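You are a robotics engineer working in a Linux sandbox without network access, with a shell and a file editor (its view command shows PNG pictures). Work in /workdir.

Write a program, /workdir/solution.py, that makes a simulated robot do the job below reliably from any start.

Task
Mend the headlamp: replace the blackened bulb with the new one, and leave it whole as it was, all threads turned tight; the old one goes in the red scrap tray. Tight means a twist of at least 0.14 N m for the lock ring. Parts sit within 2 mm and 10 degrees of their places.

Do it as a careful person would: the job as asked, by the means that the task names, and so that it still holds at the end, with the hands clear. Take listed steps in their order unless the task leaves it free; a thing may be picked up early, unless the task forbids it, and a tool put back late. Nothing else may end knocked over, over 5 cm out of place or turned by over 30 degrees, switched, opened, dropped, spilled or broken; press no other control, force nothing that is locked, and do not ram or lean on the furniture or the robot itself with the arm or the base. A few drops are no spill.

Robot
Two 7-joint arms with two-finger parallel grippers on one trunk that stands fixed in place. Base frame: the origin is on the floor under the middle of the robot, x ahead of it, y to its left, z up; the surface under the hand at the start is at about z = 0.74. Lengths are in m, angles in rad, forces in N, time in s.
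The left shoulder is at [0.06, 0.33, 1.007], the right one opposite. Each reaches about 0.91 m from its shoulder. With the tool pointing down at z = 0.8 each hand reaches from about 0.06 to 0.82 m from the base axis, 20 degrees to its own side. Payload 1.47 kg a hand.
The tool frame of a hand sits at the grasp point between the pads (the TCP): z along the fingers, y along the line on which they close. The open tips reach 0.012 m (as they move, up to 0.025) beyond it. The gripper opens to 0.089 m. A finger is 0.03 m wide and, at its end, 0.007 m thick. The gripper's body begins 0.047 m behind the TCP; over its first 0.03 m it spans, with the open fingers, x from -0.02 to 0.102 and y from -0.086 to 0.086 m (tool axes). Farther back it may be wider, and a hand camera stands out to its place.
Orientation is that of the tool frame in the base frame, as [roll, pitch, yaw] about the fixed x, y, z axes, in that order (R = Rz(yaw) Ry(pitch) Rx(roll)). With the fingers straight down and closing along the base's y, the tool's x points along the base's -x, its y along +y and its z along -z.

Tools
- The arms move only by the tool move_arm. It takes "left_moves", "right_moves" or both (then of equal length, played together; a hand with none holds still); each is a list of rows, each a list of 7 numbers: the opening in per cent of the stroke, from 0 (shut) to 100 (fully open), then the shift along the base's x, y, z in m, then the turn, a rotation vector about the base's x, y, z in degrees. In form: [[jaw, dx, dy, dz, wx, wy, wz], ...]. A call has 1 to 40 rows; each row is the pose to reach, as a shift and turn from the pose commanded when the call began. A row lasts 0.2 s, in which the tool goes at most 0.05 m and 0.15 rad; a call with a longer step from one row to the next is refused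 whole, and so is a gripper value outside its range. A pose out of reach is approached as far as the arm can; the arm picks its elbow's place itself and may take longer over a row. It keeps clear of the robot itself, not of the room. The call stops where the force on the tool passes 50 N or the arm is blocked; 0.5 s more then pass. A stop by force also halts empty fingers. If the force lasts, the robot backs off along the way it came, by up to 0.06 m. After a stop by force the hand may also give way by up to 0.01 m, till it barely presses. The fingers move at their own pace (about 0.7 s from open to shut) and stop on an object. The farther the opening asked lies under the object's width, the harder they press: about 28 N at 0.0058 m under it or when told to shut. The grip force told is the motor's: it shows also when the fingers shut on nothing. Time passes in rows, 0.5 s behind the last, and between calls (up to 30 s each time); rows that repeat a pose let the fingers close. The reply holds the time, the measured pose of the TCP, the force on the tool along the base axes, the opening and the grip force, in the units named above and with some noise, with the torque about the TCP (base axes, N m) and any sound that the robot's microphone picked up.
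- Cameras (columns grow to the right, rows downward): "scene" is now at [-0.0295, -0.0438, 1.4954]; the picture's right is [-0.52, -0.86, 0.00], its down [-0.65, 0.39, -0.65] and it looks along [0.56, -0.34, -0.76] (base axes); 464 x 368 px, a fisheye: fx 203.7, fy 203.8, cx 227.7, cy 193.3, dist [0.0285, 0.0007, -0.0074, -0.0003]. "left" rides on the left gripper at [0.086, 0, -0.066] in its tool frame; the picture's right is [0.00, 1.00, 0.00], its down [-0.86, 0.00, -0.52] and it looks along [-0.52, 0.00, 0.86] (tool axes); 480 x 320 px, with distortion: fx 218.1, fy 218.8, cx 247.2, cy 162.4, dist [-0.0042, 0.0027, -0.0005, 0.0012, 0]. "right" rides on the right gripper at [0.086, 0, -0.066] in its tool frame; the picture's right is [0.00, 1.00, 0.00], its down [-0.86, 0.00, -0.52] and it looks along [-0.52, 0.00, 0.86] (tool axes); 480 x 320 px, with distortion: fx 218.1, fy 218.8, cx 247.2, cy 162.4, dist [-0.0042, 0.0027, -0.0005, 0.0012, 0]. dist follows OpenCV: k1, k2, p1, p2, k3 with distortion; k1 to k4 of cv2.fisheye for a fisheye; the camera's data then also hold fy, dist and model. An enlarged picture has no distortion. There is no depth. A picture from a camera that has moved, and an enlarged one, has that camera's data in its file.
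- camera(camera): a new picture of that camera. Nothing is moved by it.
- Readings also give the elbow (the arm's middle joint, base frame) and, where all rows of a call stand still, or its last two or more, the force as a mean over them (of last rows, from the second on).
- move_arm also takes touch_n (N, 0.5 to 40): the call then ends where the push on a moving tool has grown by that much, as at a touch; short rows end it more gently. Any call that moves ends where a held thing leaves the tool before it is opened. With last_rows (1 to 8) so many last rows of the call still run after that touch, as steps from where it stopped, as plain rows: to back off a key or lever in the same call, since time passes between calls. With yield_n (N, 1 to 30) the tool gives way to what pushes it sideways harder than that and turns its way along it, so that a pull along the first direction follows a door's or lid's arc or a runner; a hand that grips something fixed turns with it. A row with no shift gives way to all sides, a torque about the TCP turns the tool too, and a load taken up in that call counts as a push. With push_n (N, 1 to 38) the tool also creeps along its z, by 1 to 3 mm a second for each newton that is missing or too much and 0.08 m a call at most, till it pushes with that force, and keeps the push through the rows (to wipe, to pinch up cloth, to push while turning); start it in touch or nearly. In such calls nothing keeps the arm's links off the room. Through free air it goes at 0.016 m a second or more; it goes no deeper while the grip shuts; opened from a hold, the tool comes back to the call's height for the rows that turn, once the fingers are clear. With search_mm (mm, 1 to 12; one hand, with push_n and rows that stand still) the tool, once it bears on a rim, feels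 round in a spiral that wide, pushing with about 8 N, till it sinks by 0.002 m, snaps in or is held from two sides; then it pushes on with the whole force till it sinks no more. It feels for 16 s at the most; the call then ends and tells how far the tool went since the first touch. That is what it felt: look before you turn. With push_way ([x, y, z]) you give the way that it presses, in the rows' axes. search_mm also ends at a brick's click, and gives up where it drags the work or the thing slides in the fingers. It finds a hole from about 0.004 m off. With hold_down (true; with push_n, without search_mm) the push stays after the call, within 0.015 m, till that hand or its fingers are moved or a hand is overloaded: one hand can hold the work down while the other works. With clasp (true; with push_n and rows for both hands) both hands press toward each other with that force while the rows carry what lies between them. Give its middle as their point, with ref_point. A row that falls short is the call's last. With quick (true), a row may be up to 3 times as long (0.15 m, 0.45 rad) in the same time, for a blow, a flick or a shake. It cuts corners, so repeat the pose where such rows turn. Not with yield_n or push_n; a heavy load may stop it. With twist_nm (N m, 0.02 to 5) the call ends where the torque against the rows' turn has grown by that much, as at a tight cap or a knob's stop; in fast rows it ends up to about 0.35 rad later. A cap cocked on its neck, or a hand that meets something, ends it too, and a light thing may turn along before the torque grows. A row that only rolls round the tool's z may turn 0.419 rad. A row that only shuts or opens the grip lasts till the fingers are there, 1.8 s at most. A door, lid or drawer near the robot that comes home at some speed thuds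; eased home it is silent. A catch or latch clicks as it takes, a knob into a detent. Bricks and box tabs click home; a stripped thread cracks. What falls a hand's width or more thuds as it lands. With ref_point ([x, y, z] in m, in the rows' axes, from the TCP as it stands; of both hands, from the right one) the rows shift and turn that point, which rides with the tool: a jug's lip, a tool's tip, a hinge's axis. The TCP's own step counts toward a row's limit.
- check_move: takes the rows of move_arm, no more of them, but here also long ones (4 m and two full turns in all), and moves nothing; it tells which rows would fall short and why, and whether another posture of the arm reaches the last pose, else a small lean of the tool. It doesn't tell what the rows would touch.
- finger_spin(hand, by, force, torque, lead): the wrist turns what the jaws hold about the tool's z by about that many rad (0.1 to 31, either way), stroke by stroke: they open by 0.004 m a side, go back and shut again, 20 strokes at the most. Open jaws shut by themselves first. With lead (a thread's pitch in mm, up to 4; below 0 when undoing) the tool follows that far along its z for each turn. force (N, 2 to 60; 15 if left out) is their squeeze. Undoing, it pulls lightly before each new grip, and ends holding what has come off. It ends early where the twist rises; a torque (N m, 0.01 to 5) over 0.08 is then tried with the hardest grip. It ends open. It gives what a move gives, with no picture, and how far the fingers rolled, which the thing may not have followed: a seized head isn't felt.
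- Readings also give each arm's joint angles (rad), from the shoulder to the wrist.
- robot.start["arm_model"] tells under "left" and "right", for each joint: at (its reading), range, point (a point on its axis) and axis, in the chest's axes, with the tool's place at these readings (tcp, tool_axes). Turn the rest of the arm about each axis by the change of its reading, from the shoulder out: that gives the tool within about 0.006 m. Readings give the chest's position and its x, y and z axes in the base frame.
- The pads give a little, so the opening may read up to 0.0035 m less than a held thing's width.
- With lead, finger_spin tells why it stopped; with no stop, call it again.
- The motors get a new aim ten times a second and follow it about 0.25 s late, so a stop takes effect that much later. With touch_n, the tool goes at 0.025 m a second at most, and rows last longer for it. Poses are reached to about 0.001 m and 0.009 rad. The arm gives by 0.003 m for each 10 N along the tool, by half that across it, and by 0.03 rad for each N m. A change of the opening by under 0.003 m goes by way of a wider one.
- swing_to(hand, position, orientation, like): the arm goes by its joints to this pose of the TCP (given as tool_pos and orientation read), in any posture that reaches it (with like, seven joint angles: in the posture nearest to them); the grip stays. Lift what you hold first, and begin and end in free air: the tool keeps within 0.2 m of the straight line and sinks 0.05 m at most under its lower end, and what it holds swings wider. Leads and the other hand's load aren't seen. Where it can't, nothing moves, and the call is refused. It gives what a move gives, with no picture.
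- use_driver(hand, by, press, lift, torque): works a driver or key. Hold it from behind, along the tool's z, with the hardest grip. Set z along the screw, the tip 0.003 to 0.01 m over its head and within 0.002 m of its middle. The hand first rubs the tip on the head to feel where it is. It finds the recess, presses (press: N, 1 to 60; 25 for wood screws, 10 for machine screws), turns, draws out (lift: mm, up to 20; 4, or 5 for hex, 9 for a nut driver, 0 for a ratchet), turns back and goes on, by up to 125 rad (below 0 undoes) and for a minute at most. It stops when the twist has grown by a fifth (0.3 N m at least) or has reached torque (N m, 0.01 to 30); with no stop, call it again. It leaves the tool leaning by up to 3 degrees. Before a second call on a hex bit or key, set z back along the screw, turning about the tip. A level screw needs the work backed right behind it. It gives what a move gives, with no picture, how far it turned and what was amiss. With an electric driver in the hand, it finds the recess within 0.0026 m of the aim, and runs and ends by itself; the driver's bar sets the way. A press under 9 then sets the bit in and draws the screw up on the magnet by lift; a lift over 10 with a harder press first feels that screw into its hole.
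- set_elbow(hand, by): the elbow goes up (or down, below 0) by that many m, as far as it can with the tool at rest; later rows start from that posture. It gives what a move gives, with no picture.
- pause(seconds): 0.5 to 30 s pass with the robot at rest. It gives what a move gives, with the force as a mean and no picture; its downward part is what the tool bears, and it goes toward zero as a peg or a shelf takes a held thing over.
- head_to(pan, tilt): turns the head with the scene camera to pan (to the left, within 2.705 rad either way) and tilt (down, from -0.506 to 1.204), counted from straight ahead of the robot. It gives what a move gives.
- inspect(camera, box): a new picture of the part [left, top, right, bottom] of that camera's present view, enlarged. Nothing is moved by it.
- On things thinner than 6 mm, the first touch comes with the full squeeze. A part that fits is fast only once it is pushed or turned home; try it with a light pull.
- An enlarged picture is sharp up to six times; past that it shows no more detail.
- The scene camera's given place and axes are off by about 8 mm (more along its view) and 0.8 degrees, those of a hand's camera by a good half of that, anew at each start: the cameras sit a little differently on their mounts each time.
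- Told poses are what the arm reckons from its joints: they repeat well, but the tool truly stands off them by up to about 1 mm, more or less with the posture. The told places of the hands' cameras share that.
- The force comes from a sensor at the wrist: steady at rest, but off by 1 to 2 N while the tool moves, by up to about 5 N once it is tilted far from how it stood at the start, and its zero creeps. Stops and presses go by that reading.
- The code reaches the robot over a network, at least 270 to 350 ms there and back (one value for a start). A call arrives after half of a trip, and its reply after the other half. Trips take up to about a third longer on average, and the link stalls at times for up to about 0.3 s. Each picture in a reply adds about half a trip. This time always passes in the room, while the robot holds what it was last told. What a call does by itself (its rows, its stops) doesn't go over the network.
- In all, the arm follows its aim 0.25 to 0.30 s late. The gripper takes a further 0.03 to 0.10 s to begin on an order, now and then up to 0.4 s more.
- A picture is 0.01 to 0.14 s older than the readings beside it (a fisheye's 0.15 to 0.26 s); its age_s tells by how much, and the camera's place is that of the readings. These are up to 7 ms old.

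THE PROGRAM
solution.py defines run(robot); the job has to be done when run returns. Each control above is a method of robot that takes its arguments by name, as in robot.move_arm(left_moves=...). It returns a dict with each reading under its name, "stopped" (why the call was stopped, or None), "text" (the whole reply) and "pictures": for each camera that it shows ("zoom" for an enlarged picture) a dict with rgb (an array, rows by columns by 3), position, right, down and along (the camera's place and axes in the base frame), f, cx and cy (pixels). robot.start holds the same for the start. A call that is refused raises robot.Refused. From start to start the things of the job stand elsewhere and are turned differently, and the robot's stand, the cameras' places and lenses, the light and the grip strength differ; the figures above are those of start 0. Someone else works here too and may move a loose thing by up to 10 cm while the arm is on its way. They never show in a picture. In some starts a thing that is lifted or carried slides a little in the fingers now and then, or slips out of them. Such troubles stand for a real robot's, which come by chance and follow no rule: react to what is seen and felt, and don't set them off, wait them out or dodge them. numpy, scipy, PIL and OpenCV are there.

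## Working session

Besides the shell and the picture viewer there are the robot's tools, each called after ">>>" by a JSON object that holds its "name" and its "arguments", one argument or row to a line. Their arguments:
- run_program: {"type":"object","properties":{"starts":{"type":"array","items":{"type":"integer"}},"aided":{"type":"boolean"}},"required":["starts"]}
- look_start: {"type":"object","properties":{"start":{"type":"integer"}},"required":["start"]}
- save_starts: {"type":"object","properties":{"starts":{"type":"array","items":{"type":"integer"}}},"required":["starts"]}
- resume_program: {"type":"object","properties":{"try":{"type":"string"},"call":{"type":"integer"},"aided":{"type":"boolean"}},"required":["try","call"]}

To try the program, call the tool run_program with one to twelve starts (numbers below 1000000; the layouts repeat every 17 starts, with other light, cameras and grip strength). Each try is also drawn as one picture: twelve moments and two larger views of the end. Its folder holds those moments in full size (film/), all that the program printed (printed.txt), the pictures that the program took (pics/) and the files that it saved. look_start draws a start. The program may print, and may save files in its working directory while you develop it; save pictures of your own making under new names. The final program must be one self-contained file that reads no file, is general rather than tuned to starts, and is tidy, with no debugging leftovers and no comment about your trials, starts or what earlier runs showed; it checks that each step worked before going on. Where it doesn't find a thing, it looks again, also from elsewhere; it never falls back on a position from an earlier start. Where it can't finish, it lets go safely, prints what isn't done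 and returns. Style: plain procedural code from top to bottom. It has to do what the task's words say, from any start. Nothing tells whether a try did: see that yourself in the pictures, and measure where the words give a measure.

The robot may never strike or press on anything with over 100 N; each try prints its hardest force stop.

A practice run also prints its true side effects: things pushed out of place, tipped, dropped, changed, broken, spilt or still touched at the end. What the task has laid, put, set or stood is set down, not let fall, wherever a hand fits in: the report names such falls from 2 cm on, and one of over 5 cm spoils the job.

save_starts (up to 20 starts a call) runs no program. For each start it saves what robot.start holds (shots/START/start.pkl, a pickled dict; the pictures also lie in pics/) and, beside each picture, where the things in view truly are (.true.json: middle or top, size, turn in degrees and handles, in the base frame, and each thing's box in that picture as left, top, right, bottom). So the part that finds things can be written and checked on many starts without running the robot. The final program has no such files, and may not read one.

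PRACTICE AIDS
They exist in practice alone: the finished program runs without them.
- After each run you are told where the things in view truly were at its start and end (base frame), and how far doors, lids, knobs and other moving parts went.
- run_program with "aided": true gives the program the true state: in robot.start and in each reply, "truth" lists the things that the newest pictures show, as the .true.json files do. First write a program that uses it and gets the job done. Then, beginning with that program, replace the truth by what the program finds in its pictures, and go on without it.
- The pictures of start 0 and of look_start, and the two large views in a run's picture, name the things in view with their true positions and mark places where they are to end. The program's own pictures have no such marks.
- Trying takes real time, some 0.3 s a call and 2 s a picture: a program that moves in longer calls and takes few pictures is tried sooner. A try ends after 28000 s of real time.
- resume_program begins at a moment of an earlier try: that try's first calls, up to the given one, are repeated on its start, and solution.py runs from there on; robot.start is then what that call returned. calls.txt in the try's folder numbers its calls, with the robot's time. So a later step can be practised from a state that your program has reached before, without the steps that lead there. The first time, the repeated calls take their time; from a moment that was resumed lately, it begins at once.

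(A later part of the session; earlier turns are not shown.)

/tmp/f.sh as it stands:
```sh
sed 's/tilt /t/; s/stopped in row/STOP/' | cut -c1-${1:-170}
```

```bash
cd /workdir && r=038_start28; grep -v "body\|  [lr] [0-9]" runs/$r/log.txt | sed -n '/DROP/,$p' | grep "DROP\|LOCATE bulb 60\|!!\|  plan\|work_on" | head -24 | /tmp/f.sh 150; echo; grep "LOCATE bulb 60" runs/038_start23/log.txt | tail -1; grep END runs/038_start23/log.txt | /tmp/f.sh 100; echo; grep -v "body\|  [lr] [0-9]" runs/038_start21/log.txt | grep "DROP\|LOCATE ring [0-9]* 3" | grep -v "sup 0.[012]" | head -12 | /tmp/f.sh 120
```

```text
 312.4 c129 DROP ('old bulb', 1) [0.6 0.2 1. ]
 340.3 c142 LOCATE bulb 60 3 [619.1 159.7 925.4] t4.6@-24 yaw 95.4 sup 0.06  38.9s
 340.3 c142 LOCATE bulb 60 3 [613.6 139.5 966.1] t131.1@70 yaw 146.4 sup 0.14  30.1s
 388.3 c154 LOCATE bulb 60 3 [527.8 196.9 761.2] t70.9@126 yaw 125.6 sup 0.56  48.3s
 422.5 c157   plan left tool [516.  213.4 783.8] t5.9@126 yaw 125.6 slant 65 w 18 goal [ 662.2 -112.4  764.7] tilt 78.0@100 yaw 100.0 29.3s
 499.0 c187 LOCATE bulb 60 3 [ 660.7 -103.4  776.7] t3.6@68 yaw -85.3 sup 0.06  28.2s
 499.0 c187 LOCATE bulb 60 3 [ 662.4 -115.2  764.1] t70.5@99 yaw 98.8 sup 0.56  40.0s
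 531.9 c189 > work_on new bulb
 531.9 c189   plan left tool [549.9 164.3 814.3] t0.2@152 yaw 6.9 slant 0 w 18 goal [660.5 149.3 854.3] tilt 0.0@0 yaw 179.7 57.3s
 562.6 c194 !! grasp the new bulb is no longer where it was
 579.8 c205 LOCATE bulb 60 3 [445.4 141.8 756. ] t78.9@-147 yaw 157.0 sup 0.54  15.5s
 579.8 c205   plan left tool [420.7 126.8 770.9] t54.0@-150 yaw -144.4 slant 25 w 18 goal [660.5 149.3 854.3] tilt 0.0@0 yaw 179.7 5.1s
 627.1 c217 DROP ('new bulb', 1) [0.5 0.2 0.9]
 654.2 c232 LOCATE bulb 60 3 [454.9 142.1 756.4] t79.0@-156 yaw -99.8 sup 0.53  19.6s
 654.2 c232   plan left tool [428.8 129.7 771.3] t54.0@-154 yaw -158.6 slant 25 w 18 goal [660.5 149.3 854.3] tilt 0.0@0 yaw 159.7 22.0s
 753.2 c261 LOCATE bulb 60 3 [661.1 149.3 858.3] t0.0@-45 yaw 160.0 sup 0.60  22.2s
 753.2 c261   plan left tool [661.1 149.3 885.3] t0.0@-45 yaw 120.0 slant 0 w 18 goal [660.5 149.3 854.3] tilt 0.0@0 yaw 179.7 85.2s
 867.3 c294 LOCATE bulb 60 3 [660.3 149.5 854.3] t0.2@138 yaw -179.4 sup 0.60  168.8s
 867.3 c294 > work_on ring
 867.3 c294   plan left tool [600.  339.5 764.6] t0.4@117 yaw 120.0 slant 0 w 55 goal [660.5 149.3 858.3] tilt 0.0@0 yaw 172.0 25.0s
1008.3 c342 > work_on boot
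1008.3 c342   plan left tool [499.9  29.  801.2] t0.2@111 yaw 119.9 slant 0 w 30 goal [660.5 149.3 834.1] tilt 0.0@0 yaw 0.0 14.4s

1066.4 c340 LOCATE bulb 60 3 [878.3 390.9 755.2] tilt 79.0@108 yaw -56.6 sup 0.60  12.7s
1116.2 c345 END tray [ 665.5 -223.9  744. ] t0.0@0 yaw 90.1
1116.2 c345 END boot [570.  230.  739.4] t0.1@-36 yaw 9.7
1116.2 c345 END lamp [660.   50.7 853.8] t0.0@0 yaw -179.4
1116.2 c345 END socket [660.   50.7 853.8] t0.0@0 yaw -179.4
1116.2 c345 END new bulb [481.7  66.9 786. ] t0.2@-1 yaw 176.9
1116.2 c345 END ring [527.8 -75.5 742.1] t179.7@-29 yaw 123.4
1116.2 c345 END old bulb [878.3 390.9 755.2] t79.0@108 yaw -56.6

 217.1 c103 DROP ('ring', 1) [0.6 0.1 0.9]
 266.9 c123 LOCATE ring 5 3 [660.3  99.7 837.1] t177.7@6 yaw 11.3 sup 0.43  3.6s
 266.9 c123 LOCATE ring 5 3 [660.3  98.7 846.3] t1.5@-114 yaw 0.0 sup 0.36  2.5s
 507.0 c195 DROP ('new bulb', 1) [0.6 0.2 1. ]
 923.9 c324 LOCATE ring 293 3 [831.4   3.6 786.3] t96.8@82 yaw -2.0 sup 0.33  80.8s
 964.2 c332 LOCATE ring 293 3 [826.7   2.7 777.3] t97.7@81 yaw -3.6 sup 0.51  58.3s
1041.6 c348 LOCATE ring 293 3 [837.1   0.7 771. ] t97.0@84 yaw -0.4 sup 0.34  22.5s
1080.0 c356 LOCATE ring 293 3 [854.8  31.9 787.9] t67.9@141 yaw 1.4 sup 0.39  21.0s
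1222.0 c390 LOCATE ring 293 3 [832.4  47.4 812.3] t83.8@1 yaw 1.3 sup 0.32  17.7s
```

```bash
cd /workdir && wc -l src/*.py && cat src/a_head.py src/b_arm.py
```

```text
  114 src/a_head.py
   89 src/b_arm.py
   65 src/c_see.py
  235 src/d_fit.py
  397 src/e_find.py
  496 src/f_work.py
 1396 total
"""Replace the blackened bulb of a headlamp.

The boot is pulled off, the lock ring undone and the old bulb laid in the tray; the new bulb is
seated in its slots, the ring turned tight and the boot pushed home. Parts are located by fitting
their shapes to the edges in the pictures. Poses are 4 x 4 matrices in metres, angles in degrees.
"""
from functools import lru_cache
from itertools import product

import cv2
import numpy as np
from scipy.spatial import cKDTree
from scipy.spatial.transform import Rotation

MM = 0.001
TABLE = 0.74
LAMP_HEIGHT = 0.145
PITCH = 2.4 * MM
THREAD = 532
TIGHT = 0.19

SIDE = {"left": 1, "right": -1}
SHOULDER = {"left": np.array([0.06, 0.33, 1.007]), "right": np.array([0.06, -0.33, 1.007])}
USUAL_POSTURE = [-0.46, 0.2, 0.0, 1.8, 0.0, 1.6, -2.36]
STROKE = 0.0888
MAX_STRETCH = 0.635
HOVER = 0.058
STAND_OFF = 0.04
PLAY = 0.016
SLANTS = [0] + [way * slant for slant in (8, 16, 25, 35, 45, 55, 65, 75, 85, 95) for way in (1, -1)]

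robot = None
state = {}
things = {}


class Setback(Exception):
    """A step went wrong, and may be tried again."""


class GiveUp(Exception):
    """The job cannot be carried on."""


# ---------------------------------------------------------------- geometry

def shift(x=0.0, y=0.0, z=0.0):
    pose = np.eye(4)
    pose[:3, 3] = x, y, z
    return pose


def turn(x=0.0, y=0.0, z=0.0):
    """Pose that turns by the rotation vector (x, y, z)."""
    pose = np.eye(4)
    pose[:3, :3] = Rotation.from_rotvec([x, y, z], degrees=True).as_matrix()
    return pose


def inverse(pose):
    return np.linalg.inv(pose)


def place(pose):
    return pose[:3, 3].copy()


def apply(pose, points):
    return np.asarray(points) @ pose[:3, :3].T + pose[:3, 3]


def rotation_vector(pose):
    return Rotation.from_matrix(pose[:3, :3]).as_rotvec(degrees=True)


def bearing(vector):
    return np.degrees(np.arctan2(vector[1], vector[0]))


def wrap(angle):
    return (angle + 180) % 360 - 180


def tilt(pose):
    return np.degrees(np.arccos(np.clip(pose[2, 2], -1, 1)))


def length(vectors):
    return np.linalg.norm(vectors, axis=-1)


def grid(*axes):
    return np.stack(np.meshgrid(*axes, indexing="ij"), -1).reshape(-1, len(axes))


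def span(half, step):
    count = int(round(half / step))
    return np.arange(-count, count + 1) * step


def lean(towards, angle):
    """Turn that tips the vertical by the angle towards a bearing."""
    return turn(z=towards) @ turn(y=angle) @ turn(z=-towards)


def lean_and_yaw(pose):
    """Split an orientation into a lean of its z axis (a rotation vector) after a yaw."""
    leaning = lean(bearing(pose[:3, 2]), tilt(pose))
    return rotation_vector(leaning), bearing((leaning.T @ pose)[:3, 0])


FINGERS_DOWN = turn(y=180)


# ---------------------------------------------------------------- arms

def tool(hand):
    reply = state["reply"]
    pose = shift(*reply[hand + "_tool_pos"])
    pose[:3, :3] = Rotation.from_euler("xyz", reply[hand + "_orientation"]).as_matrix()
    return pose


def reading(hand, name):
    return np.array(state["reply"][hand + "_" + name])


def finger_reach(width):
    """How far the finger tips stand beyond the TCP at this opening."""
    return np.sqrt(0.055 ** 2 - (width / 2 - 0.009) ** 2) - 0.030


def wrist_point(hand, pose):
    along = pose[:3, 2]
    point = place(pose) - 0.247 * along
    outward = point - SHOULDER[hand]
    outward -= (outward @ along) * along
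    return point - 0.076 * outward / length(outward)


def stretch(hand, pose):
    return length(wrist_point(hand, pose) - SHOULDER[hand])


def roll(hand, pose):
    """The hand's roll, 0 to 360; the last joint has its stops where the camera faces the shoulder."""
    yaw = lean_and_yaw(pose @ FINGERS_DOWN)[1]
    return SIDE[hand] * (yaw - bearing(place(pose) - SHOULDER[hand])) % 360


def in_reach(hand, pose, spare=0.0):
    margin = 18 + 0.4 * tilt(pose @ FINGERS_DOWN)
    return stretch(hand, pose) < MAX_STRETCH + spare and margin < roll(hand, pose) < 360 - margin


def hand_pose(hand, point, rolled, leaning=0.0):
    """Tool pose at a point, with this roll, and the wrist leaning back towards the shoulder."""
    outward = bearing(point - SHOULDER[hand])
    return shift(*point) @ lean(outward, -leaning) @ turn(z=outward + SIDE[hand] * rolled) @ FINGERS_DOWN


def between(hand, start, goal, step, joint=None):
    """Poses on the straight way from start to goal, rolling the way that avoids the last joint's stops."""
    joint = roll(hand, start) - 180 if joint is None else joint
    rolling = roll(hand, goal) - roll(hand, start)
    rolling -= 360 * round((joint + rolling + 180 - roll(hand, goal)) / 360)
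    swinging = wrap(bearing(place(goal) - SHOULDER[hand]) - bearing(place(start) - SHOULDER[hand]))
    yawing = SIDE[hand] * rolling + swinging
    lean_0, yaw_0 = lean_and_yaw(start @ FINGERS_DOWN)
    leaning = lean_and_yaw(goal @ FINGERS_DOWN)[0] - lean_0
    way = place(goal) - place(start)
    count = int(max(length(way) / step, (length(leaning) + abs(yawing)) / 7)) + 1
    return [shift(*place(start) + part * way) @ turn(*lean_0 + part * leaning) @ turn(z=yaw_0 + part * yawing)
            @ FINGERS_DOWN for part in np.arange(1, count + 1) / count]


def play(hand, poses, **options):
    """Move through the poses with the present opening. Returns why the arm stopped short, if it did."""
    opening = float(np.clip(100 * state["opening"][hand] / STROKE, 0, 100))
    start = tool(hand)
    for first in range(0, len(poses), 40):
        part = poses[first:first + 40]
        rows = [[opening, *(place(pose) - place(start)).tolist(), *rotation_vector(pose @ inverse(start)).tolist()]
                for pose in part]
        state["reply"] = robot.move_arm(**{hand + "_moves": rows}, **options)
        if state["held"] and reading(hand, "width") < PARTS[state["held"]]["width"] - 6 * MM:
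            name, state["held"] = state["held"], None
            things[name] = tool(hand) @ state["in hand"]
            raise Setback(f"the {name} has slipped out of the fingers")
        if state["reply"]["stopped"]:
            return state["reply"]["stopped"]
        start = part[-1]
    return None


def move(hand, goal, step=0.03, **options):
    poses = between(hand, tool(hand), goal, step, np.degrees(reading(hand, "joint angles")[6]))
    return play(hand, poses + poses[-1:] * 2, **options)


def set_opening(hand, width):
    state["opening"][hand] = width
    play(hand, [tool(hand)] * 2)
```

```bash
cd /workdir && cat src/f_work.py
```

```text
# ---------------------------------------------------------------- planning a grip

def grip(width, floor, slant=0):
    """Tool pose in a part's frame, slanted about the closing line, with the fingers 2 mm over a floor."""
    beyond = np.sign(slant) * min(8, 15.5 * (1 - np.cos(np.radians(slant)))) * MM
    tips = shift(x=-beyond) @ turn(y=slant) @ FINGERS_DOWN
    lowest = apply(tips, grid([-15.5 * MM, 15.5 * MM], [0], [-28 * MM, 0]))[:, 2].min()
    return shift(z=floor + 2 * MM - lowest) @ tips @ shift(z=-finger_reach(width))


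def grips(name):
    """The ways to hold a part, as cost, grip and width.

    At need a round part is held aslant or from its underside, and a bulb by its flange.
    """
    usual = [(0, 0, PARTS[name]["width"], PARTS[name]["floor"])]
    at_need = {"boot": [(100, 180, 63 * MM, -27 * MM)], "ring": [(100, 180, 55 * MM, 0.0)]}.get(
        name, [(100, 0, 37 * MM, -19 * MM), (200, 0, 37 * MM, -26 * MM)])
    aslant = 0 if SHAPES[name] is BULB else 100
    return [(cost + aslant * (slant != 0) + 0.3 * abs(slant), turn(y=side) @ grip(width, floor, slant), width)
            for cost, side, width, floor in usual + at_need for slant in SLANTS]


def room(name, pose, opening):
    """How far the hand at this pose and opening is from everything but the part."""
    return clearance(apply(pose, gripper(round(opening / MM))["points"]), but=[name])


def opening_for(name, pose, width):
    """The opening with which to take or leave a part: a narrow one where room is scarce."""
    return width + (PLAY if room(name, pose, width + PLAY) > 1 * MM else PLAY / 2)


def effort(hand, name, pose, width):
    """How awkward it is to take or leave the part with the tool at this pose; infinite if it cannot be done."""
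    leaning = tilt(pose @ FINGERS_DOWN)
    if leaning > 58 or not in_reach(hand, pose):
        return np.inf
    above, back = shift(z=HOVER) @ pose, pose @ shift(z=-STAND_OFF)
    if not all(in_reach(hand, other, 7 * MM) for other in (above, back)):
        return np.inf
    if any(near(other, unreached, 0.03, 20) for other in (above, back) for unreached in state["unreached"]):
        return np.inf
    gaps = [room(name, other, opening) for opening in (width, width + PLAY / 2, width + PLAY) for other in (pose, above)]
    if min(gaps[:4]) < 0.5 * MM:
        return np.inf
    return 0.3 * leaning + 2 * max(0, 12 - min(gaps) / MM) + 0.02 * abs(roll(hand, pose) - 150)


def plan(name, goals, exact=None):
    """Choose a hand, a hold (a grip with its width) and a goal for a part.

    The goals are pairs of cost and pose, and leave the part's turn about its own axis open. An exact
    goal fixes that too, and is taken if it can be done easily. A round part goes on the lamp only when
    it is held from straight above.
    """
    sunk = TABLE - apply(things[name], SHAPES[name]["points"])[:, 2].min()
    start = shift(z=max(0.0, sunk)) @ things[name]
    least, best = np.inf, None
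    for (own_cost, held, width), hand in product(grips(name), SIDE):
        if own_cost > least:
            continue
        tools = {angle: start @ turn(z=angle) @ held for angle in range(0, 360, 10)}
        taking = {angle: own_cost + effort(hand, name, pose, width) for angle, pose in tools.items()}
        easiest = min(taking, key=taking.get)
        choices = [(easiest, cost, goal @ turn(z=-easiest)) for cost, goal in goals]
        choices += [(angle, 0, exact) for angle in taking if exact is not None]
        fits_lamp = SHAPES[name] is BULB or own_cost == 0
        for angle, cost, goal in choices:
            if cost + taking[angle] < least and (fits_lamp or off_lamp(goal)):
                cost += taking[angle] + 1.1 * effort(hand, name, goal @ turn(z=angle) @ held, width)
                if cost < least:
                    least, best = cost, (hand, (inverse(things[name]) @ tools[angle], width), goal)
    if best is None:
        raise Setback(f"there is no way to take hold of the {name}")
    return best


def resting(name, point, leaning, cost):
    """Goals with the part's middle over a point on a level surface, leaning by this much in all directions."""
    goals = []
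    for angle, towards in product({leaning, -leaning}, range(0, 360, 20)):
        pose = turn(z=towards) @ turn(y=angle)
        points = apply(pose, SHAPES[name]["points"])
        low, high = points.min(0), points.max(0)
        goals.append((cost, shift(*point - np.r_[(low + high)[:2] / 2, low[2]]) @ pose))
    return goals


def free_place(name):
    """A bare place on the table near the lamp, well away from everything else."""
    lamp = place(things["lamp"])
    points = grid(np.arange(0.38, 0.62, 0.01), span(0.35, 0.01), [TABLE])
    room = [area.query(points[:, :2])[0] / 0.09 for area, _ in state["clutter"]]
    room += [length((points - place(pose))[:, :2]) / {"lamp": 0.2, "tray": 0.17}.get(other, 0.14)
             for other, pose in things.items() if other != name]
    from_shoulder = length(points - SHOULDER[nearer_hand(lamp)])
    return points[(3 * np.minimum(np.min(room, 0), 1) - length(points - lamp) - 2 * np.maximum(from_shoulder, 0.66)).argmax()]


def parking(name, cost=0):
    """Goals on the bare table. A bulb lies down; a round part stands upright, or else on its side.

    What lies is best left with its top towards a shoulder, as it can then be set upright.
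    """
    point = free_place(name)
    inward = bearing(SHOULDER[nearer_hand(point)] - point)
    if SHAPES[name] is BULB:
        upright, lying = [], resting(name, point, 79, cost)
    else:
        upright, lying = resting(name, point, 0, cost), resting(name, point, 90, cost + 300)
    return upright + [(cost + 0.3 * abs(wrap(bearing(goal[:3, 2]) - inward)), goal) for cost, goal in lying]


def on_lamp(name, cost):
    return [(cost, home(name) @ turn(z=angle)) for angle in range(0, 360, 10)]


# ---------------------------------------------------------------- handling

def close_on(hand, name, width):
    set_opening(hand, 0.0)
    if abs(reading(hand, "width") - width) > 5 * MM:
        raise Setback(f"the fingers did not close on the {name}")
    state["held"], state["in hand"] = name, inverse(tool(hand)) @ things[name]


def grasp(hand, name, hold):
    """Take hold of a part, after a last look from close by."""
    held, width = hold
    use_hand(hand)
    set_opening(hand, opening_for(name, things[name] @ held, width))
    travel(hand, things[name] @ held @ shift(z=-STAND_OFF))
    state["seen"].discard(name)
    pose, support = glance(hand, name, [things[name]], 5 * MM, [3, 3, 0.1, 0.3, 0.3, 1])
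    if support < PARTS[name]["support"] or not near(pose, things[name], 6 * MM, 5):
        raise Setback(f"the {name} is no longer where it was")
    things[name] = pose
    move(hand, pose @ held @ shift(z=-STAND_OFF))
    if move(hand, pose @ held, step=0.008, touch_n=8):
        state["unreached"].append(pose @ held @ shift(z=-STAND_OFF))
        raise Setback(f"the fingers met something on their way to the {name}")
    move(hand, pose @ held)
    close_on(hand, name, width)


def lift(hand, force):
    """Draw the held part straight up, pulling no harder than this. Returns whether it came."""
    top = shift(z=HOVER) @ tool(hand)
    if move(hand, shift(z=0.012) @ tool(hand), step=0.002, touch_n=force):
        return False
    move(hand, top, step=0.015)
    return True


def pick_up(hand, name, hold):
    grasp(hand, name, hold)
    if not lift(hand, 20):
        release(hand)
        raise Setback(f"the {name} is stuck")


def measure_in_hand(hand):
    """See how the held part sits in the fingers, as it may have slid."""
    name = state["held"]
    guesses = [shift(z=-slid * MM) @ tool(hand) @ state["in hand"] for slid in (0, 3, 6, 9)]
    pose, support = glance(hand, name, guesses, 6 * MM, [5, 5, 5, 6, 6, 6])
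    if support > PARTS[name]["support"]:
        state["in hand"] = inverse(tool(hand)) @ pose


def tool_for(goal, height=0.0):
    return shift(z=height) @ goal @ inverse(state["in hand"])


def hover_over(hand, goal):
    travel(hand, tool_for(goal, HOVER))
    measure_in_hand(hand)


def lower(hand, goal, force=3):
    """Bring the held part down on its goal till it touches. Returns how far above the goal it then is."""
    move(hand, tool_for(goal, HOVER - 0.004))
    if not move(hand, tool_for(goal, 0.015), step=0.006, touch_n=force + 2):
        move(hand, tool_for(goal, 0.015))
        move(hand, tool_for(goal, -0.01), step=0.001, touch_n=force)
    return height_over(hand, goal)


def height_over(hand, goal):
    return (tool(hand) @ state["in hand"] - goal)[2, 3]


def feel_in(hand, force, search_mm):
    """Press the held part down while feeling round for its opening, then ease off."""
    play(hand, [tool(hand)] * 5, push_n=force, push_way=[0, 0, -1], search_mm=search_mm)
    bear(hand, 1)


def bear(hand, force):
    """Sink or rise in small steps till the hand presses down with this force, or pulls if it is below 0."""
    for _ in range(10):
        excess = reading(hand, "contact_force")[2] - force
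        if abs(excess) < 0.8:
            return True
        play(hand, [shift(z=0.3 * MM * excess) @ tool(hand)] * 3)
    return False


def release(hand):
    """Let go, and draw the fingers back."""
    name, state["held"] = state["held"], None
    things[name] = tool(hand) @ state["in hand"]
    set_opening(hand, opening_for(name, tool(hand), float(reading(hand, "width"))))
    move(hand, tool(hand) @ shift(z=-STAND_OFF), step=0.01)


def back_off(hand, goal, trouble):
    move(hand, tool_for(goal, HOVER), step=0.01)
    raise Setback(trouble)


def set_down(hand, goal):
    hover_over(hand, goal)
    if lower(hand, goal) > 12 * MM:
        state["clutter"].append((cKDTree([goal[:2, 3]]), TABLE + 0.05))
        back_off(hand, goal, f"something is in the way of the {state['held']}")
    release(hand)


def recover(hand):
    """After a setback: put down what is still held, and bring the hand up into free air."""
    name, width = state["held"], float(reading(hand, "width"))
    if name == "ring" and on_neck(tool(hand) @ state["in hand"]):
        release(hand)
    elif name:
        set_down(hand, min(parking(name), key=lambda goal: effort(hand, name, tool_for(goal[1]), width))[1])
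    elif state["opening"][hand] == 0:
        set_opening(hand, width + PLAY)
    move(hand, tool(hand) @ shift(z=-0.03), step=0.01)
    state["upset"] = False


# ---------------------------------------------------------------- turning the ring

def on_neck(ring):
    error = inverse(home("ring")) @ ring
    return length(error[:2, 3]) < 5 * MM and error[2, 3] < 14 * MM and tilt(error) < 15


def twist(hand, angle, step, lead=0.0, **options):
    """Turn the held part about the upright through its middle, anticlockwise from above, rising by the lead."""
    middle = shift(*place(tool(hand) @ state["in hand"]))
    angles = np.linspace(0, angle, int(abs(angle) / step) + 2)[1:]
    return play(hand, [shift(z=lead * part / 360) @ middle @ turn(z=part) @ inverse(middle) @ tool(hand)
                       for part in angles], **options)


def room_to_turn(hand, way):
    """How far the hand can still turn anticlockwise (way 1) or clockwise (way -1)."""
    return max(0.0, 158 - way * SIDE[hand] * np.degrees(reading(hand, "joint angles")[6]))


def wind_back(hand, way):
    """Open, turn back as far as the wrist goes, and grip the ring squarely for a stroke this way."""
    ring, width = tool(hand) @ state["in hand"], PARTS["ring"]["width"]
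    middle = shift(*things["lamp"][:2, 3], ring[2, 3])
    things["ring"], state["held"] = middle @ turn(z=lean_and_yaw(ring)[1]), None
    set_opening(hand, width + PLAY)
    twist(hand, -way * room_to_turn(hand, -way), 8)
    move(hand, middle @ turn(z=lean_and_yaw(tool(hand) @ FINGERS_DOWN)[1]) @ grip(width, PARTS["ring"]["floor"]))
    close_on(hand, "ring", width)


def unscrew(hand):
    """Undo the held ring till a light pull lifts it off."""
    for _ in range(5):
        if room_to_turn(hand, 1) < 250:
            wind_back(hand, 1)
        twist(hand, room_to_turn(hand, 1), 8, PITCH)
        gripping = tool(hand)
        if lift(hand, 5):
            return
        move(hand, gripping)
    raise Setback("the ring does not come off")


def twist_felt(hand):
    """The torque on the hand about the upright, as the mean of the last reading and a new one."""
    last = reading(hand, "wrist_torque")[2]
    state["reply"] = robot.pause(seconds=0.5)
    return (last + reading(hand, "wrist_torque")[2]) / 2


def snug(hand, zero):
    """Turn the held ring on in small steps till it is tight or runs free again. Returns the twist."""
    if room_to_turn(hand, -1) < 30:
        wind_back(hand, -1)
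    for step in range(10):
        twist(hand, -3, 1)
        felt = twist_felt(hand) - zero
        if felt >= TIGHT or step > 1 and felt < 0.06:
            break
    return felt


def tighten(hand, zero):
    """Screw the held ring down. It clamps only if it also resists being turned back."""
    for _ in range(8):
        if room_to_turn(hand, -1) < 40:
            wind_back(hand, -1)
        if twist(hand, -room_to_turn(hand, -1), 5, push_n=4, twist_nm=0.08) and snug(hand, zero) >= TIGHT:
            twist(hand, 4, 1)
            if zero - twist_felt(hand) > 0.1:
                return snug(hand, zero)
            state["thread"] -= 100
            unscrew(hand)
            raise Setback("the ring has stopped without clamping")
    raise Setback("the ring does not get tight")


# ---------------------------------------------------------------- the steps of the job

def seated(name):
    error = inverse(home(name)) @ things[name]
    return length(error[:2, 3]) < 3 * MM and error[2, 3] < 1.9 * MM and tilt(error) < 5


def place_lamp(name):
    """Take the lamp's pose from a part that sits in it."""
    part = things[name]
    things["lamp"] = things["socket"] = shift(*place(part)) @ turn(z=lean_and_yaw(part)[1]) @ inverse(SEAT[name])


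def put_aside(name):
    """Take the boot or the ring from where it is, and stand it on the table."""
    hand, hold, goal = plan(name, parking(name))
    if name == "ring" and on_neck(things["ring"]):
        grasp(hand, name, hold)
        unscrew(hand)
    else:
        pick_up(hand, name, hold)
    set_down(hand, goal)


def in_tray():
    """Look at the tray from close by, and tell whether the old bulb lies in it."""
    look_at_tray()
    x, y, z = apply(inverse(things["tray"]) @ things["old bulb"], [0, 0, -0.01])
    return abs(x) < 0.06 and abs(y) < 0.045 and z < 0.035


def scrap_old_bulb():
    goals = [goal for leaning in (78, 64, 50, 30)
             for goal in resting("old bulb", place(things["tray"]), leaning, 78 - leaning)]
    hand, hold, goal = plan("old bulb", goals + parking("old bulb", 150))
    pick_up(hand, "old bulb", hold)
    set_down(hand, goal)


def fit_new_bulb():
    """Seat the bulb in its slots; where one grip cannot do that, bring it to where the next one can."""
    hand, hold, goal = plan("new bulb", on_lamp("new bulb", 40) + parking("new bulb", 150), home("new bulb"))
    pick_up(hand, "new bulb", hold)
    if off_lamp(goal):
        return set_down(hand, goal)
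    aligned = near(goal, home("new bulb"), 0.01, 3)
    hover_over(hand, goal)
    socket, support = glance(hand, "socket", [things["lamp"]], 4 * MM, [3, 3, 0.3, 0.02, 0.02, 3])
    if support > 0.3:
        goal = socket @ inverse(things["lamp"]) @ goal
    if lower(hand, goal, 5) > 14 * MM:
        back_off(hand, goal, "the new bulb has missed the socket")
    measure_in_hand(hand)
    for angle in (0, 2.5, -5):
        if aligned and height_over(hand, goal) > 1.8 * MM:
            twist(hand, angle, 1, twist_nm=0.05)
            feel_in(hand, 8, 2)
    release(hand)


def fit_ring():
    """Start the ring on its thread so that it ends as it sat, and turn it tight."""
    hand, hold, goal = plan("ring", on_lamp("ring", 60) + parking("ring", 150), home("ring") @ turn(z=state["thread"]))
    if state["twist"] or off_lamp(goal):
        state["twist"] = 0.0
        return put_aside("ring")
    if on_neck(things["ring"]):
        grasp(hand, "ring", hold)
        zero = twist_felt(hand)
    else:
        pick_up(hand, "ring", hold)
        hover_over(hand, goal)
        zero = twist_felt(hand)
        if lower(hand, goal, 4) > 6 * MM:
            feel_in(hand, 6, 3)
        if height_over(hand, goal) > 13 * MM:
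            back_off(hand, goal, "the ring has missed the neck")
    state["twist"] = tighten(hand, zero)
    release(hand)


def fit_boot():
    """Push the boot home, and try it with a light pull."""
    hand, hold, goal = plan("boot", on_lamp("boot", 20) + parking("boot", 150), home("boot"))
    if off_lamp(goal):
        return put_aside("boot")
    pick_up(hand, "boot", hold)
    hover_over(hand, goal)
    if lower(hand, goal, 4) > 4 * MM:
        feel_in(hand, 10, 4)
    bear(hand, 10)
    if not bear(hand, -2.5):
        back_off(hand, goal, "the boot does not stay on")
    bear(hand, 1)
    state["boot fast"] = True
    release(hand)


def work_on(name, step=None, done=lambda: True):
    """Repeat a step till a look at the part shows that it is done."""
    for _ in range(10):
        try:
            if state["upset"]:
                recover(state["hand"])
            if name not in state["seen"]:
                find(name)
            if done():
                return
            step()
        except (Setback, robot.Refused) as setback:
            print("Setback:", setback)
            state["upset"] = True
            state["seen"].discard(name)
    raise GiveUp(f"too many setbacks with the {name}")


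def mend_lamp(undone):
    """Do the job, striking each step off the list once it is seen to be done."""
    survey()
    work_on("boot")
    place_lamp("boot")
    note_clutter()
    things["boot"] = home("boot")
    work_on("new bulb")

    work_on("boot", lambda: put_aside("boot"), lambda: off_lamp(things["boot"]))
    things["ring"] = home("ring")
    state["seen"].add("ring")
    work_on("ring", lambda: put_aside("ring"), lambda: off_lamp(things["ring"]))

    things["old bulb"] = home("old bulb")
    work_on("old bulb")
    if off_lamp(things["old bulb"]) or tilt(things["old bulb"]) > 10:
        raise GiveUp("the old bulb is not in its socket")
    place_lamp("old bulb")
    work_on("old bulb", scrap_old_bulb, in_tray)
    undone.pop(0)

    work_on("new bulb", fit_new_bulb, lambda: seated("new bulb"))
    undone.pop(0)
    work_on("ring", fit_ring, lambda: state["twist"] >= TIGHT and seated("ring"))
    undone.pop(0)
    work_on("boot", fit_boot, lambda: state["boot fast"] and seated("boot"))
    undone.pop(0)


def stand_clear():
    """Put down whatever is still held, and take both hands away from the work."""
    for _ in range(3):
        try:
            if state["held"] or state["upset"]:
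                recover(state["hand"])
            return rest_both()
        except (Setback, robot.Refused) as setback:
            print("Setback:", setback)


def run(robot_to_use):
    global robot
    robot = robot_to_use
    things.clear()
    state.clear()
    state.update({"reply": robot.start, "lens": dict(robot.start["pictures"]), "calibrated": set(),
                  "hand": "left", "opening": dict.fromkeys(SIDE, STROKE), "held": None, "upset": False,
                  "seen": set(), "clutter": [], "unreached": [], "thread": THREAD, "twist": 0.0, "boot fast": False})
    state["mount"] = {hand: inverse(tool(hand)) @ told_camera(state["lens"][hand]) for hand in SIDE}
    undone = ["old bulb into the tray", "new bulb into the socket", "lock ring on and tight", "boot on"]
    try:
        mend_lamp(undone)
        print(f"The lamp is mended; the lock ring was turned to {state['twist']:.2f} N m.")
    except (GiveUp, Setback, robot.Refused) as reason:
        print(f"Stopped, as {reason}. Not done: {', '.join(undone)}.")
    stand_clear()
```

```bash
cd /workdir && cat src/e_find.py
```

```text
# ---------------------------------------------------------------- what stands out in a picture

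def disc(radius, thickness=-1):
    radius = int(radius)
    return cv2.circle(np.zeros((2 * radius + 1,) * 2, np.uint8), (radius, radius), radius, 1, thickness)


def pixels_per_mm(view):
    middle = on_level(view, np.array(view["rgb"].shape[1::-1]) / 2, TABLE + 0.04)[0]
    return view["f"] * MM / length(middle - place(view["camera"]))


def log_colours(view):
    return np.log(cv2.GaussianBlur(view["rgb"].astype(np.float32), (0, 0), 1.0) + 6)


def seen_in(view, image, points):
    """An image of the view's size, read where the points show; not a number where they do not."""
    pixels = project(view, points)
    return np.where(in_picture(view, pixels), sample(image, pixels), np.nan)


def brass(view, points):
    """How much yellower than its surroundings a small patch at each point is, as a bulb's blades are."""
    scale, colours = pixels_per_mm(view), log_colours(view)
    small = cv2.morphologyEx(colours[..., :2].min(2) - colours[..., 2], cv2.MORPH_TOPHAT, disc(7 * scale)) ** 2
    image = cv2.GaussianBlur(small, (0, 0), 3.5 * scale) - 3.5 * cv2.GaussianBlur(small, (0, 0), 12 * scale)
    return seen_in(view, image, points)


def tones_round(view, points, radii, facing):
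    """For each radius in mm, the tones on a circle round each point, darkest first."""
    tone = cv2.GaussianBlur(log_colours(view).mean(2), (0, 0), 2 * pixels_per_mm(view))
    circles = [circle(radius * MM, 0, 8)[:, :3] @ facing[:3, :3].T for radius in radii]
    return [np.sort([seen_in(view, tone, points + offset) for offset in offsets], 0) for offsets in circles]


def dark_patch(view, points):
    """How much darker than its surroundings a patch of the boot's size round each point is."""
    middle, rim, outside = tones_round(view, points, (8, 24, 46), view["camera"])
    return outside[:4].mean(0) - np.maximum(middle[-1], rim[4:].mean(0))


def pale_band(view, points):
    """How much paler than its hole and its surroundings a level band of the ring's size round each point is."""
    hole, band, outside = tones_round(view, points, (4, 19, 42), np.eye(4))
    return band[1] - np.maximum(hole[4], outside[5])


def change(view, earlier, points):
    """How much the picture has changed round each point since an earlier one from the same place."""
    difference = log_colours(view) - log_colours(earlier)
    difference = length(difference - np.median(difference, axis=(0, 1)))
    return seen_in(view, cv2.GaussianBlur(difference, (0, 0), 10 * pixels_per_mm(view)), points)


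def largest_patch(mask):
    """Pixels of the largest connected part of a mask."""
    _, labels = cv2.connectedComponents(cv2.morphologyEx(mask.astype(np.uint8), cv2.MORPH_OPEN, disc(1)))
    return np.argwhere(labels == 1 + np.bincount(labels.ravel(), minlength=2)[1:].argmax())[:, ::-1]


def tray_in(view):
    """Pose of the red tray's floor, with x along its length; None if the picture does not show it."""
    colours = log_colours(view)
    pixels = largest_patch(colours[..., 0] - colours[..., 1] > 0.7)
    if len(pixels) < 100:
        return None
    middle, size, angle = cv2.minAreaRect(on_level(view, pixels, TABLE + 0.02)[:, :2].astype(np.float32))
    return shift(*middle, TABLE + 0.004) @ turn(z=angle + 90 * (size[1] > size[0]))


# Of each part: the width at which it is held, the height in its frame that the fingers must stay
# above, the measure by which it stands out in a picture, the height of that mark in its frame and
# over the table, and the support that a fit must have.
PARTS = {name: dict(zip(("shape", "width", "floor", "measure", "mark", "height", "support"), row)) for name, *row in [
    ("boot", BOOT, 0.030, 0.034, dark_patch, 0.026, 0.026, 0.45),
    ("ring", RING, 0.055, -0.0152, pale_band, -0.0076, 0.015, 0.36),
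    ("old bulb", BULB, 0.018, 0.0, brass, 0.021, 0.04, 0.35),
    ("new bulb", BULB, 0.018, 0.0, brass, 0.021, 0.04, 0.35)]}
SHAPES = {"lamp": LAMP, "socket": SOCKET, "tray": TRAY, **{name: part["shape"] for name, part in PARTS.items()}}
SEAT = {"boot": shift(z=-20.7 * MM), "ring": shift(z=3.5 * MM),
        "old bulb": shift(z=-0.55 * MM), "new bulb": shift(z=-0.55 * MM)}


def mark(name, pose):
    return apply(pose, [0, 0, PARTS[name]["mark"]])


def home(name):
    """A part's place in the lamp. The turn of the round parts is counted from how they sat at first."""
    lamp = things["lamp"]
    return (lamp if SHAPES[name] is BULB else shift(*place(lamp))) @ SEAT[name]


def off_lamp(pose):
    return length((pose - things["lamp"])[:2, 3]) > 0.1


def standing(but=()):
    """Shapes and poses of the things that are known and not in the hand."""
    return [(SHAPES[name], pose) for name, pose in things.items() if name != state["held"] and name not in but]


# ---------------------------------------------------------------- moving clear of things

def clearance(points, but=()):
    """The least distance of the points from the table and from what stands on it."""
    gaps = [points[:, 2].min() - TABLE - (0 if "lamp" in things else LAMP_HEIGHT)]
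    gaps += [np.maximum(area.query(points[:, :2])[0], points[:, 2] - top).min() for area, top in state["clutter"]]
    gaps += [distance(shape, apply(inverse(pose), points)).min() for shape, pose in standing(but)]
    return min(gaps)


def hand_points(hand):
    """Points all over the hand and what it holds, in the tool frame."""
    points = gripper(round(float(reading(hand, "width")) / MM))["points"]
    if state["held"]:
        points = np.vstack([points, apply(state["in hand"], SHAPES[state["held"]]["points"])])
    return points


def head_for(hand, goal):
    """Move towards a pose, rising and drawing back on the way as far as is needed to pass everything."""
    def drawn_back(pose, height):
        rise = max(0.0, height - pose[2, 3])
        inward = (SHOULDER[hand] - place(pose)) * [1, 1, 0]
        return shift(*(0.6 * rise + 0.2 * (height - lowest)) * inward / length(inward) + [0, 0, rise]) @ pose

    start, points = tool(hand), hand_points(hand)
    lowest = min(start[2, 3], goal[2, 3])
    wanted = min(0.02, 0.9 * clearance(apply(start, points)), 0.9 * clearance(apply(goal, points)))
    routes = []
    for height in lowest + np.arange(0, 0.25, 0.02):
        stops = [start, drawn_back(start, height), drawn_back(goal, height), goal]
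        poses = [pose for a, b in zip(stops, stops[1:]) for pose in between(hand, a, b, 0.02)]
        routes.append((min(min(clearance(apply(pose, points)) - wanted, MAX_STRETCH + 0.012 - stretch(hand, pose))
                           for pose in poses), stops))
        if routes[-1][0] >= 0:
            break
    for stop in max(routes, key=lambda route: route[0])[1][1:]:
        if not near(tool(hand), stop, 2 * MM, 1) and move(hand, stop):
            raise Setback(f"the {hand} arm was stopped on its way")
        if abs(reading(hand, "joint angles")[2]) > 0.45:
            state["reply"] = robot.set_elbow(hand=hand, by=0.2)


def travel(hand, goal):
    """Go to a pose. If the wrist has flipped over on the way, swing it back at the place of rest."""
    head_for(hand, goal)
    flip = wrap(np.degrees(reading(hand, "joint angles")[6]) + 180 - roll(hand, tool(hand)))
    if abs(flip) > 75 and tilt(tool(hand) @ FINGERS_DOWN) < 20:
        pose = rest_pose(hand)
        head_for(hand, hand_pose(hand, place(pose), roll(hand, tool(hand))))
        state["reply"] = robot.swing_to(hand=hand, position=place(pose).tolist(), like=USUAL_POSTURE,
                                        orientation=Rotation.from_matrix(pose[:3, :3]).as_euler("xyz").tolist())
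        head_for(hand, goal)
    if not near(tool(hand), goal, 8 * MM, 3):
        state["unreached"].append(goal)
        raise Setback(f"the {hand} arm fell short of its goal")


def near(pose, other, far, angle):
    return length(place(pose) - place(other)) < far and length(rotation_vector(pose @ inverse(other))) < angle


def rest_pose(hand):
    return hand_pose(hand, np.array([0.40, 0.50 * SIDE[hand], 1.03]), 45)


def rest(hand):
    if not near(tool(hand), rest_pose(hand), 0.01, 5):
        travel(hand, rest_pose(hand))


def rest_both():
    for hand in SIDE:
        rest(hand)


def use_hand(hand):
    """Bring the other hand out of the way. On first use, find the camera's true place from the fingers."""
    rest("right" if hand == "left" else "left")
    state["hand"] = hand
    for y in (0.25, 0.35, 0.15):
        if hand in state["calibrated"]:
            return
        travel(hand, hand_pose(hand, np.array([0.40, y * SIDE[hand], 0.97]), 45))
        views = [hand_view(hand, apply(tool(hand), [0, way * 0.05, -0.005]), 0.036) for way in (1, -1)]
        offset, support = finger_offset([dict(view, camera=state["mount"][hand]) for view in views])
        if support > 0.35:
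            state["mount"][hand] = inverse(offset) @ state["mount"][hand]
            state["calibrated"].add(hand)


def nearer_hand(point):
    return "left" if point[1] > 0.015 else "right"


# ---------------------------------------------------------------- looking for things

def survey():
    """Map the table from the head's camera: the tray, the leaflet, and whatever else stands there."""
    rest_both()
    robot.head_to(pan=0.0, tilt=0.85)
    state["lens"]["scene"] = robot.camera(camera="scene")["pictures"]["scene"]
    view = head_view([0.55, 0.0, TABLE], 1.7)
    xs, ys = np.arange(0.2, 1.15, 0.005), span(0.7, 0.005)
    cells = grid(xs, ys, [TABLE]).reshape(len(xs), len(ys), 3)
    colours = sample(log_colours(view), project(view, cells))
    colours -= np.median(colours[20:110, 70:210], axis=(0, 1))
    tone = colours.mean(2)
    paper = cv2.fillConvexPoly(np.zeros(tone.shape, np.uint8), cv2.convexHull(largest_patch(tone > 0.42)), 1) > 0
    state["coloured"] = cells[length(colours - tone[..., None]) > 0.2]
    state["leaflet"] = cKDTree(cells[paper][:, :2])
    state["clutter"] = [(state["leaflet"], TABLE + 0.28)]
    things["tray"] = tray_in(view)
    if things["tray"] is None:
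        del things["tray"]
        raise GiveUp("the scrap tray is not in sight")


def note_clutter():
    """Coloured things other than the lamp and the tray count as obstacles."""
    cells = state["coloured"]
    other = (abs(cells - place(things["lamp"]))[:, :2].max(1) > 0.135) & (length(cells - place(things["tray"])) > 0.125)
    state["clutter"].append((cKDTree(cells[other, :2]), TABLE + 0.05))


def off_leaflet(points):
    return state["leaflet"].query(points[..., :2], distance_upper_bound=0.03)[0] > 0.025


def unclaimed(name, points):
    """Which points belong neither to the leaflet nor to another part that looks the same."""
    twins = [mark(other, pose) for other, pose in things.items() if other != name and SHAPES[other] is SHAPES[name]]
    return np.all([off_leaflet(points)] + [length((points - twin)[:, :2]) > 0.035 for twin in twins], axis=0)


def peaks(points, measures, count):
    """The points, well apart, at which the measures from several pictures are highest."""
    scores = np.nan_to_num(np.fmax.reduce(measures))
    for _ in range(count):
        spot = points[scores.argmax()]
        scores *= length(points - spot) > 0.08
        yield spot


def spots_from_head(name):
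    """Where the head's camera sees something like the part, then where things have changed since its first look."""
    rest_both()
    height = TABLE + (PARTS[name]["height"] if "lamp" in things else 0.12)
    points = grid(np.arange(0.21, 0.9, 0.003), np.arange(-0.5, 0.6, 0.003), [height])
    points = points[unclaimed(name, points)]
    views = [head_view([x, y, TABLE], 4) for x, y in grid([0.42, 0.74], [-0.28, 0.05, 0.38])]
    first = state.setdefault("first look", views)
    for spot in peaks(points, [PARTS[name]["measure"](view, points) for view in views], 3):
        yield spot, True
    if first is not views:
        for spot in peaks(points, [change(view, earlier, points) for view, earlier in zip(views, first)], 6):
            yield spot, SHAPES[name] is BULB


def viewpoint(hand, point, rolled):
    """A free pose with this roll from which the hand's camera looks straight at a point."""
    points = gripper(round(STROKE / MM))["points"]
    choices = grid(np.arange(0, 50, 3), [0.21, 0.24, 0.27, 0.3])
    for leaning, far in choices[np.argsort(choices @ [1, 300], kind="stable")]:
        pose = hand_pose(hand, point, rolled, leaning)
        camera = pose @ state["mount"][hand]
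        pose = shift(*point - apply(camera, [0, 0, far])) @ pose
        if in_reach(hand, pose) and clearance(apply(pose, points)) > 0.025:
            return pose
    return None


def wide_view(hand, point):
    """A picture of a point's surroundings, with the hand's own fingers painted out."""
    view = hand_view(hand, point, 0.14)
    view["rgb"] = view["rgb"].copy()
    points = gripper(round(float(reading(hand, "width")) / MM))["points"]
    for way in (1, -1):
        finger = points[(points[:, 2] > -48 * MM) & (abs(points[:, 0]) < 0.02) & (way * points[:, 1] > 0)]
        hull = cv2.convexHull(project(view, apply(tool(hand), finger)).astype(np.int32))
        cv2.fillConvexPoly(view["rgb"], hull, np.median(view["rgb"], axis=(0, 1)).tolist())
    return view


def views_round(name, spot, hunt):
    """Close pictures of a spot from three sides. When hunting, it moves to what looks most like the part."""
    hand = nearer_hand(spot)
    use_hand(hand)
    heights = TABLE + np.arange(0.005 if "lamp" in things else 0.11, LAMP_HEIGHT, 0.003)
    points = grid(spot[0] + span(0.13, 0.003), spot[1] + span(0.13, 0.003), heights)
    points = points[unclaimed(name, points)]
    views, votes = [], -0.002 * length(points - spot)
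    for rolled in (50, 145, 240)[::1 if roll(hand, tool(hand)) < 145 else -1]:
        pose = viewpoint(hand, spot, rolled)
        if pose is not None:
            travel(hand, pose)
            if state["opening"][hand] < STROKE:
                set_opening(hand, STROKE)
            if hunt:
                scores = np.nan_to_num(PARTS[name]["measure"](wide_view(hand, spot), points))
                votes = votes + np.sqrt(np.maximum(scores, 0))
                spot = points[votes.argmax()]
            views.append(hand_view(hand, spot, 0.055))
    return views, spot


def recognise(name, guesses, views):
    """Fit a part to pictures from guesses of its axis. Returns pose and support."""
    others = standing(but=[name])
    if SHAPES[name] is not BULB:
        return locate(SHAPES[name], guesses, views, 28 * MM, [28, 28, 28, 8, 8, 1], others)
    pose, _ = locate(BULB_BODY, guesses, views, 9 * MM, [9, 9, 9, 8, 8, 1], others)
    return locate(BULB, [pose @ turn(z=angle) for angle in range(0, 360, 6)], views, 3 * MM, [5] * 6, others)


def possible(name, pose, slack):
    """Whether a part can have this pose: not below its seat, nor sunk into the lamp or the table."""
    if "lamp" not in things:
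        return True
    if length((pose - things["lamp"])[:2, 3]) < 0.012:
        return (pose - home(name))[2, 3] > -slack
    points = apply(pose, SHAPES[name]["points"])
    return min(points[:, 2].min() - TABLE, distance(LAMP, apply(inverse(things["lamp"]), points)).min()) > -slack


def examine(name, spot, hunt):
    """The part's pose if it is at this spot, upright or lying any other way; else None."""
    views, spot = views_round(name, spot, hunt)
    upright = [shift(z=rise) for rise in span(16 * MM, 8 * MM)]
    overturned = [pose @ turn(y=180) for pose in upright if name == "ring"]
    leaning = [lean(towards, angle) for angle in range(12, 181, 12)
               for towards in np.linspace(0, 360, 1 + int(30 * np.sin(np.radians(angle))), endpoint=False)]
    best, most = None, PARTS[name]["support"]
    for attitudes in overturned, upright, leaning:
        guesses = [shift(*spot) @ attitude @ shift(z=-PARTS[name]["mark"]) for attitude in attitudes]
        guesses = [guess for guess in guesses if possible(name, guess, (14 if SHAPES[name] is BULB else 30) * MM)]
        if guesses and len(views) > 1:
            pose, support = recognise(name, guesses, views)
            if support > most and off_leaflet(place(pose)) and possible(name, pose, 5 * MM):
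                best, most = pose, support
                if tilt(pose) < 3 and support > 1.3 * PARTS[name]["support"]:
                    break
    return best


def places_to_look(name, expected):
    """Spots where a part may be, the likeliest first, each with whether to hunt round it."""
    if expected is not None:
        if SHAPES[name] is not BULB or not off_lamp(expected):
            yield mark(name, expected), False
        yield mark(name, expected), True
    yield from spots_from_head(name)
    middle = things["lamp"][:2, 3] if "lamp" in things else [0.6, 0.0]
    for x, y in sorted(grid([-0.32, -0.1, 0.12], [-0.33, -0.11, 0.11, 0.33]).tolist(), key=length):
        yield np.array([middle[0] + x, middle[1] + y, TABLE + 0.04]), True


def find(name):
    for spot, hunt in places_to_look(name, things.get(name)):
        pose = examine(name, spot, hunt)
        if pose is not None:
            if SHAPES[name] is not BULB and name in things:
                pose = pose @ turn(z=lean_and_yaw(things[name])[1] - lean_and_yaw(pose)[1])
            things[name] = pose
            state["seen"].add(name)
            return
    raise GiveUp(f"the {name} cannot be found")


def look_at_tray():
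    """Measure the tray's pose with a hand's camera."""
    hand = nearer_hand(place(things["tray"]))
    use_hand(hand)
    for rolled in sorted((50, 145, 240), key=lambda rolled: abs(rolled - roll(hand, tool(hand)))):
        pose = viewpoint(hand, place(things["tray"]), rolled)
        if pose is not None:
            travel(hand, pose)
            tray = tray_in(hand_view(hand, place(things["tray"]), 0.2))
            if tray is not None:
                things["tray"] = tray
                return
    raise Setback("the scrap tray is not where it was")


def glance(hand, name, guesses, half, slack):
    """Fit a thing in one picture from where the hand is. Returns pose and support."""
    view = hand_view(hand, apply(guesses[0], SHAPES[name]["points"].mean(0)), 0.042)
    others = standing(but=[name]) + [(gripper(round(float(reading(hand, "width")) / MM), True), tool(hand))]
    if state["held"] not in (None, name):
        others.append((SHAPES[state["held"]], tool(hand) @ state["in hand"]))
    return locate(SHAPES[name], guesses, [view], half, slack, others)
```

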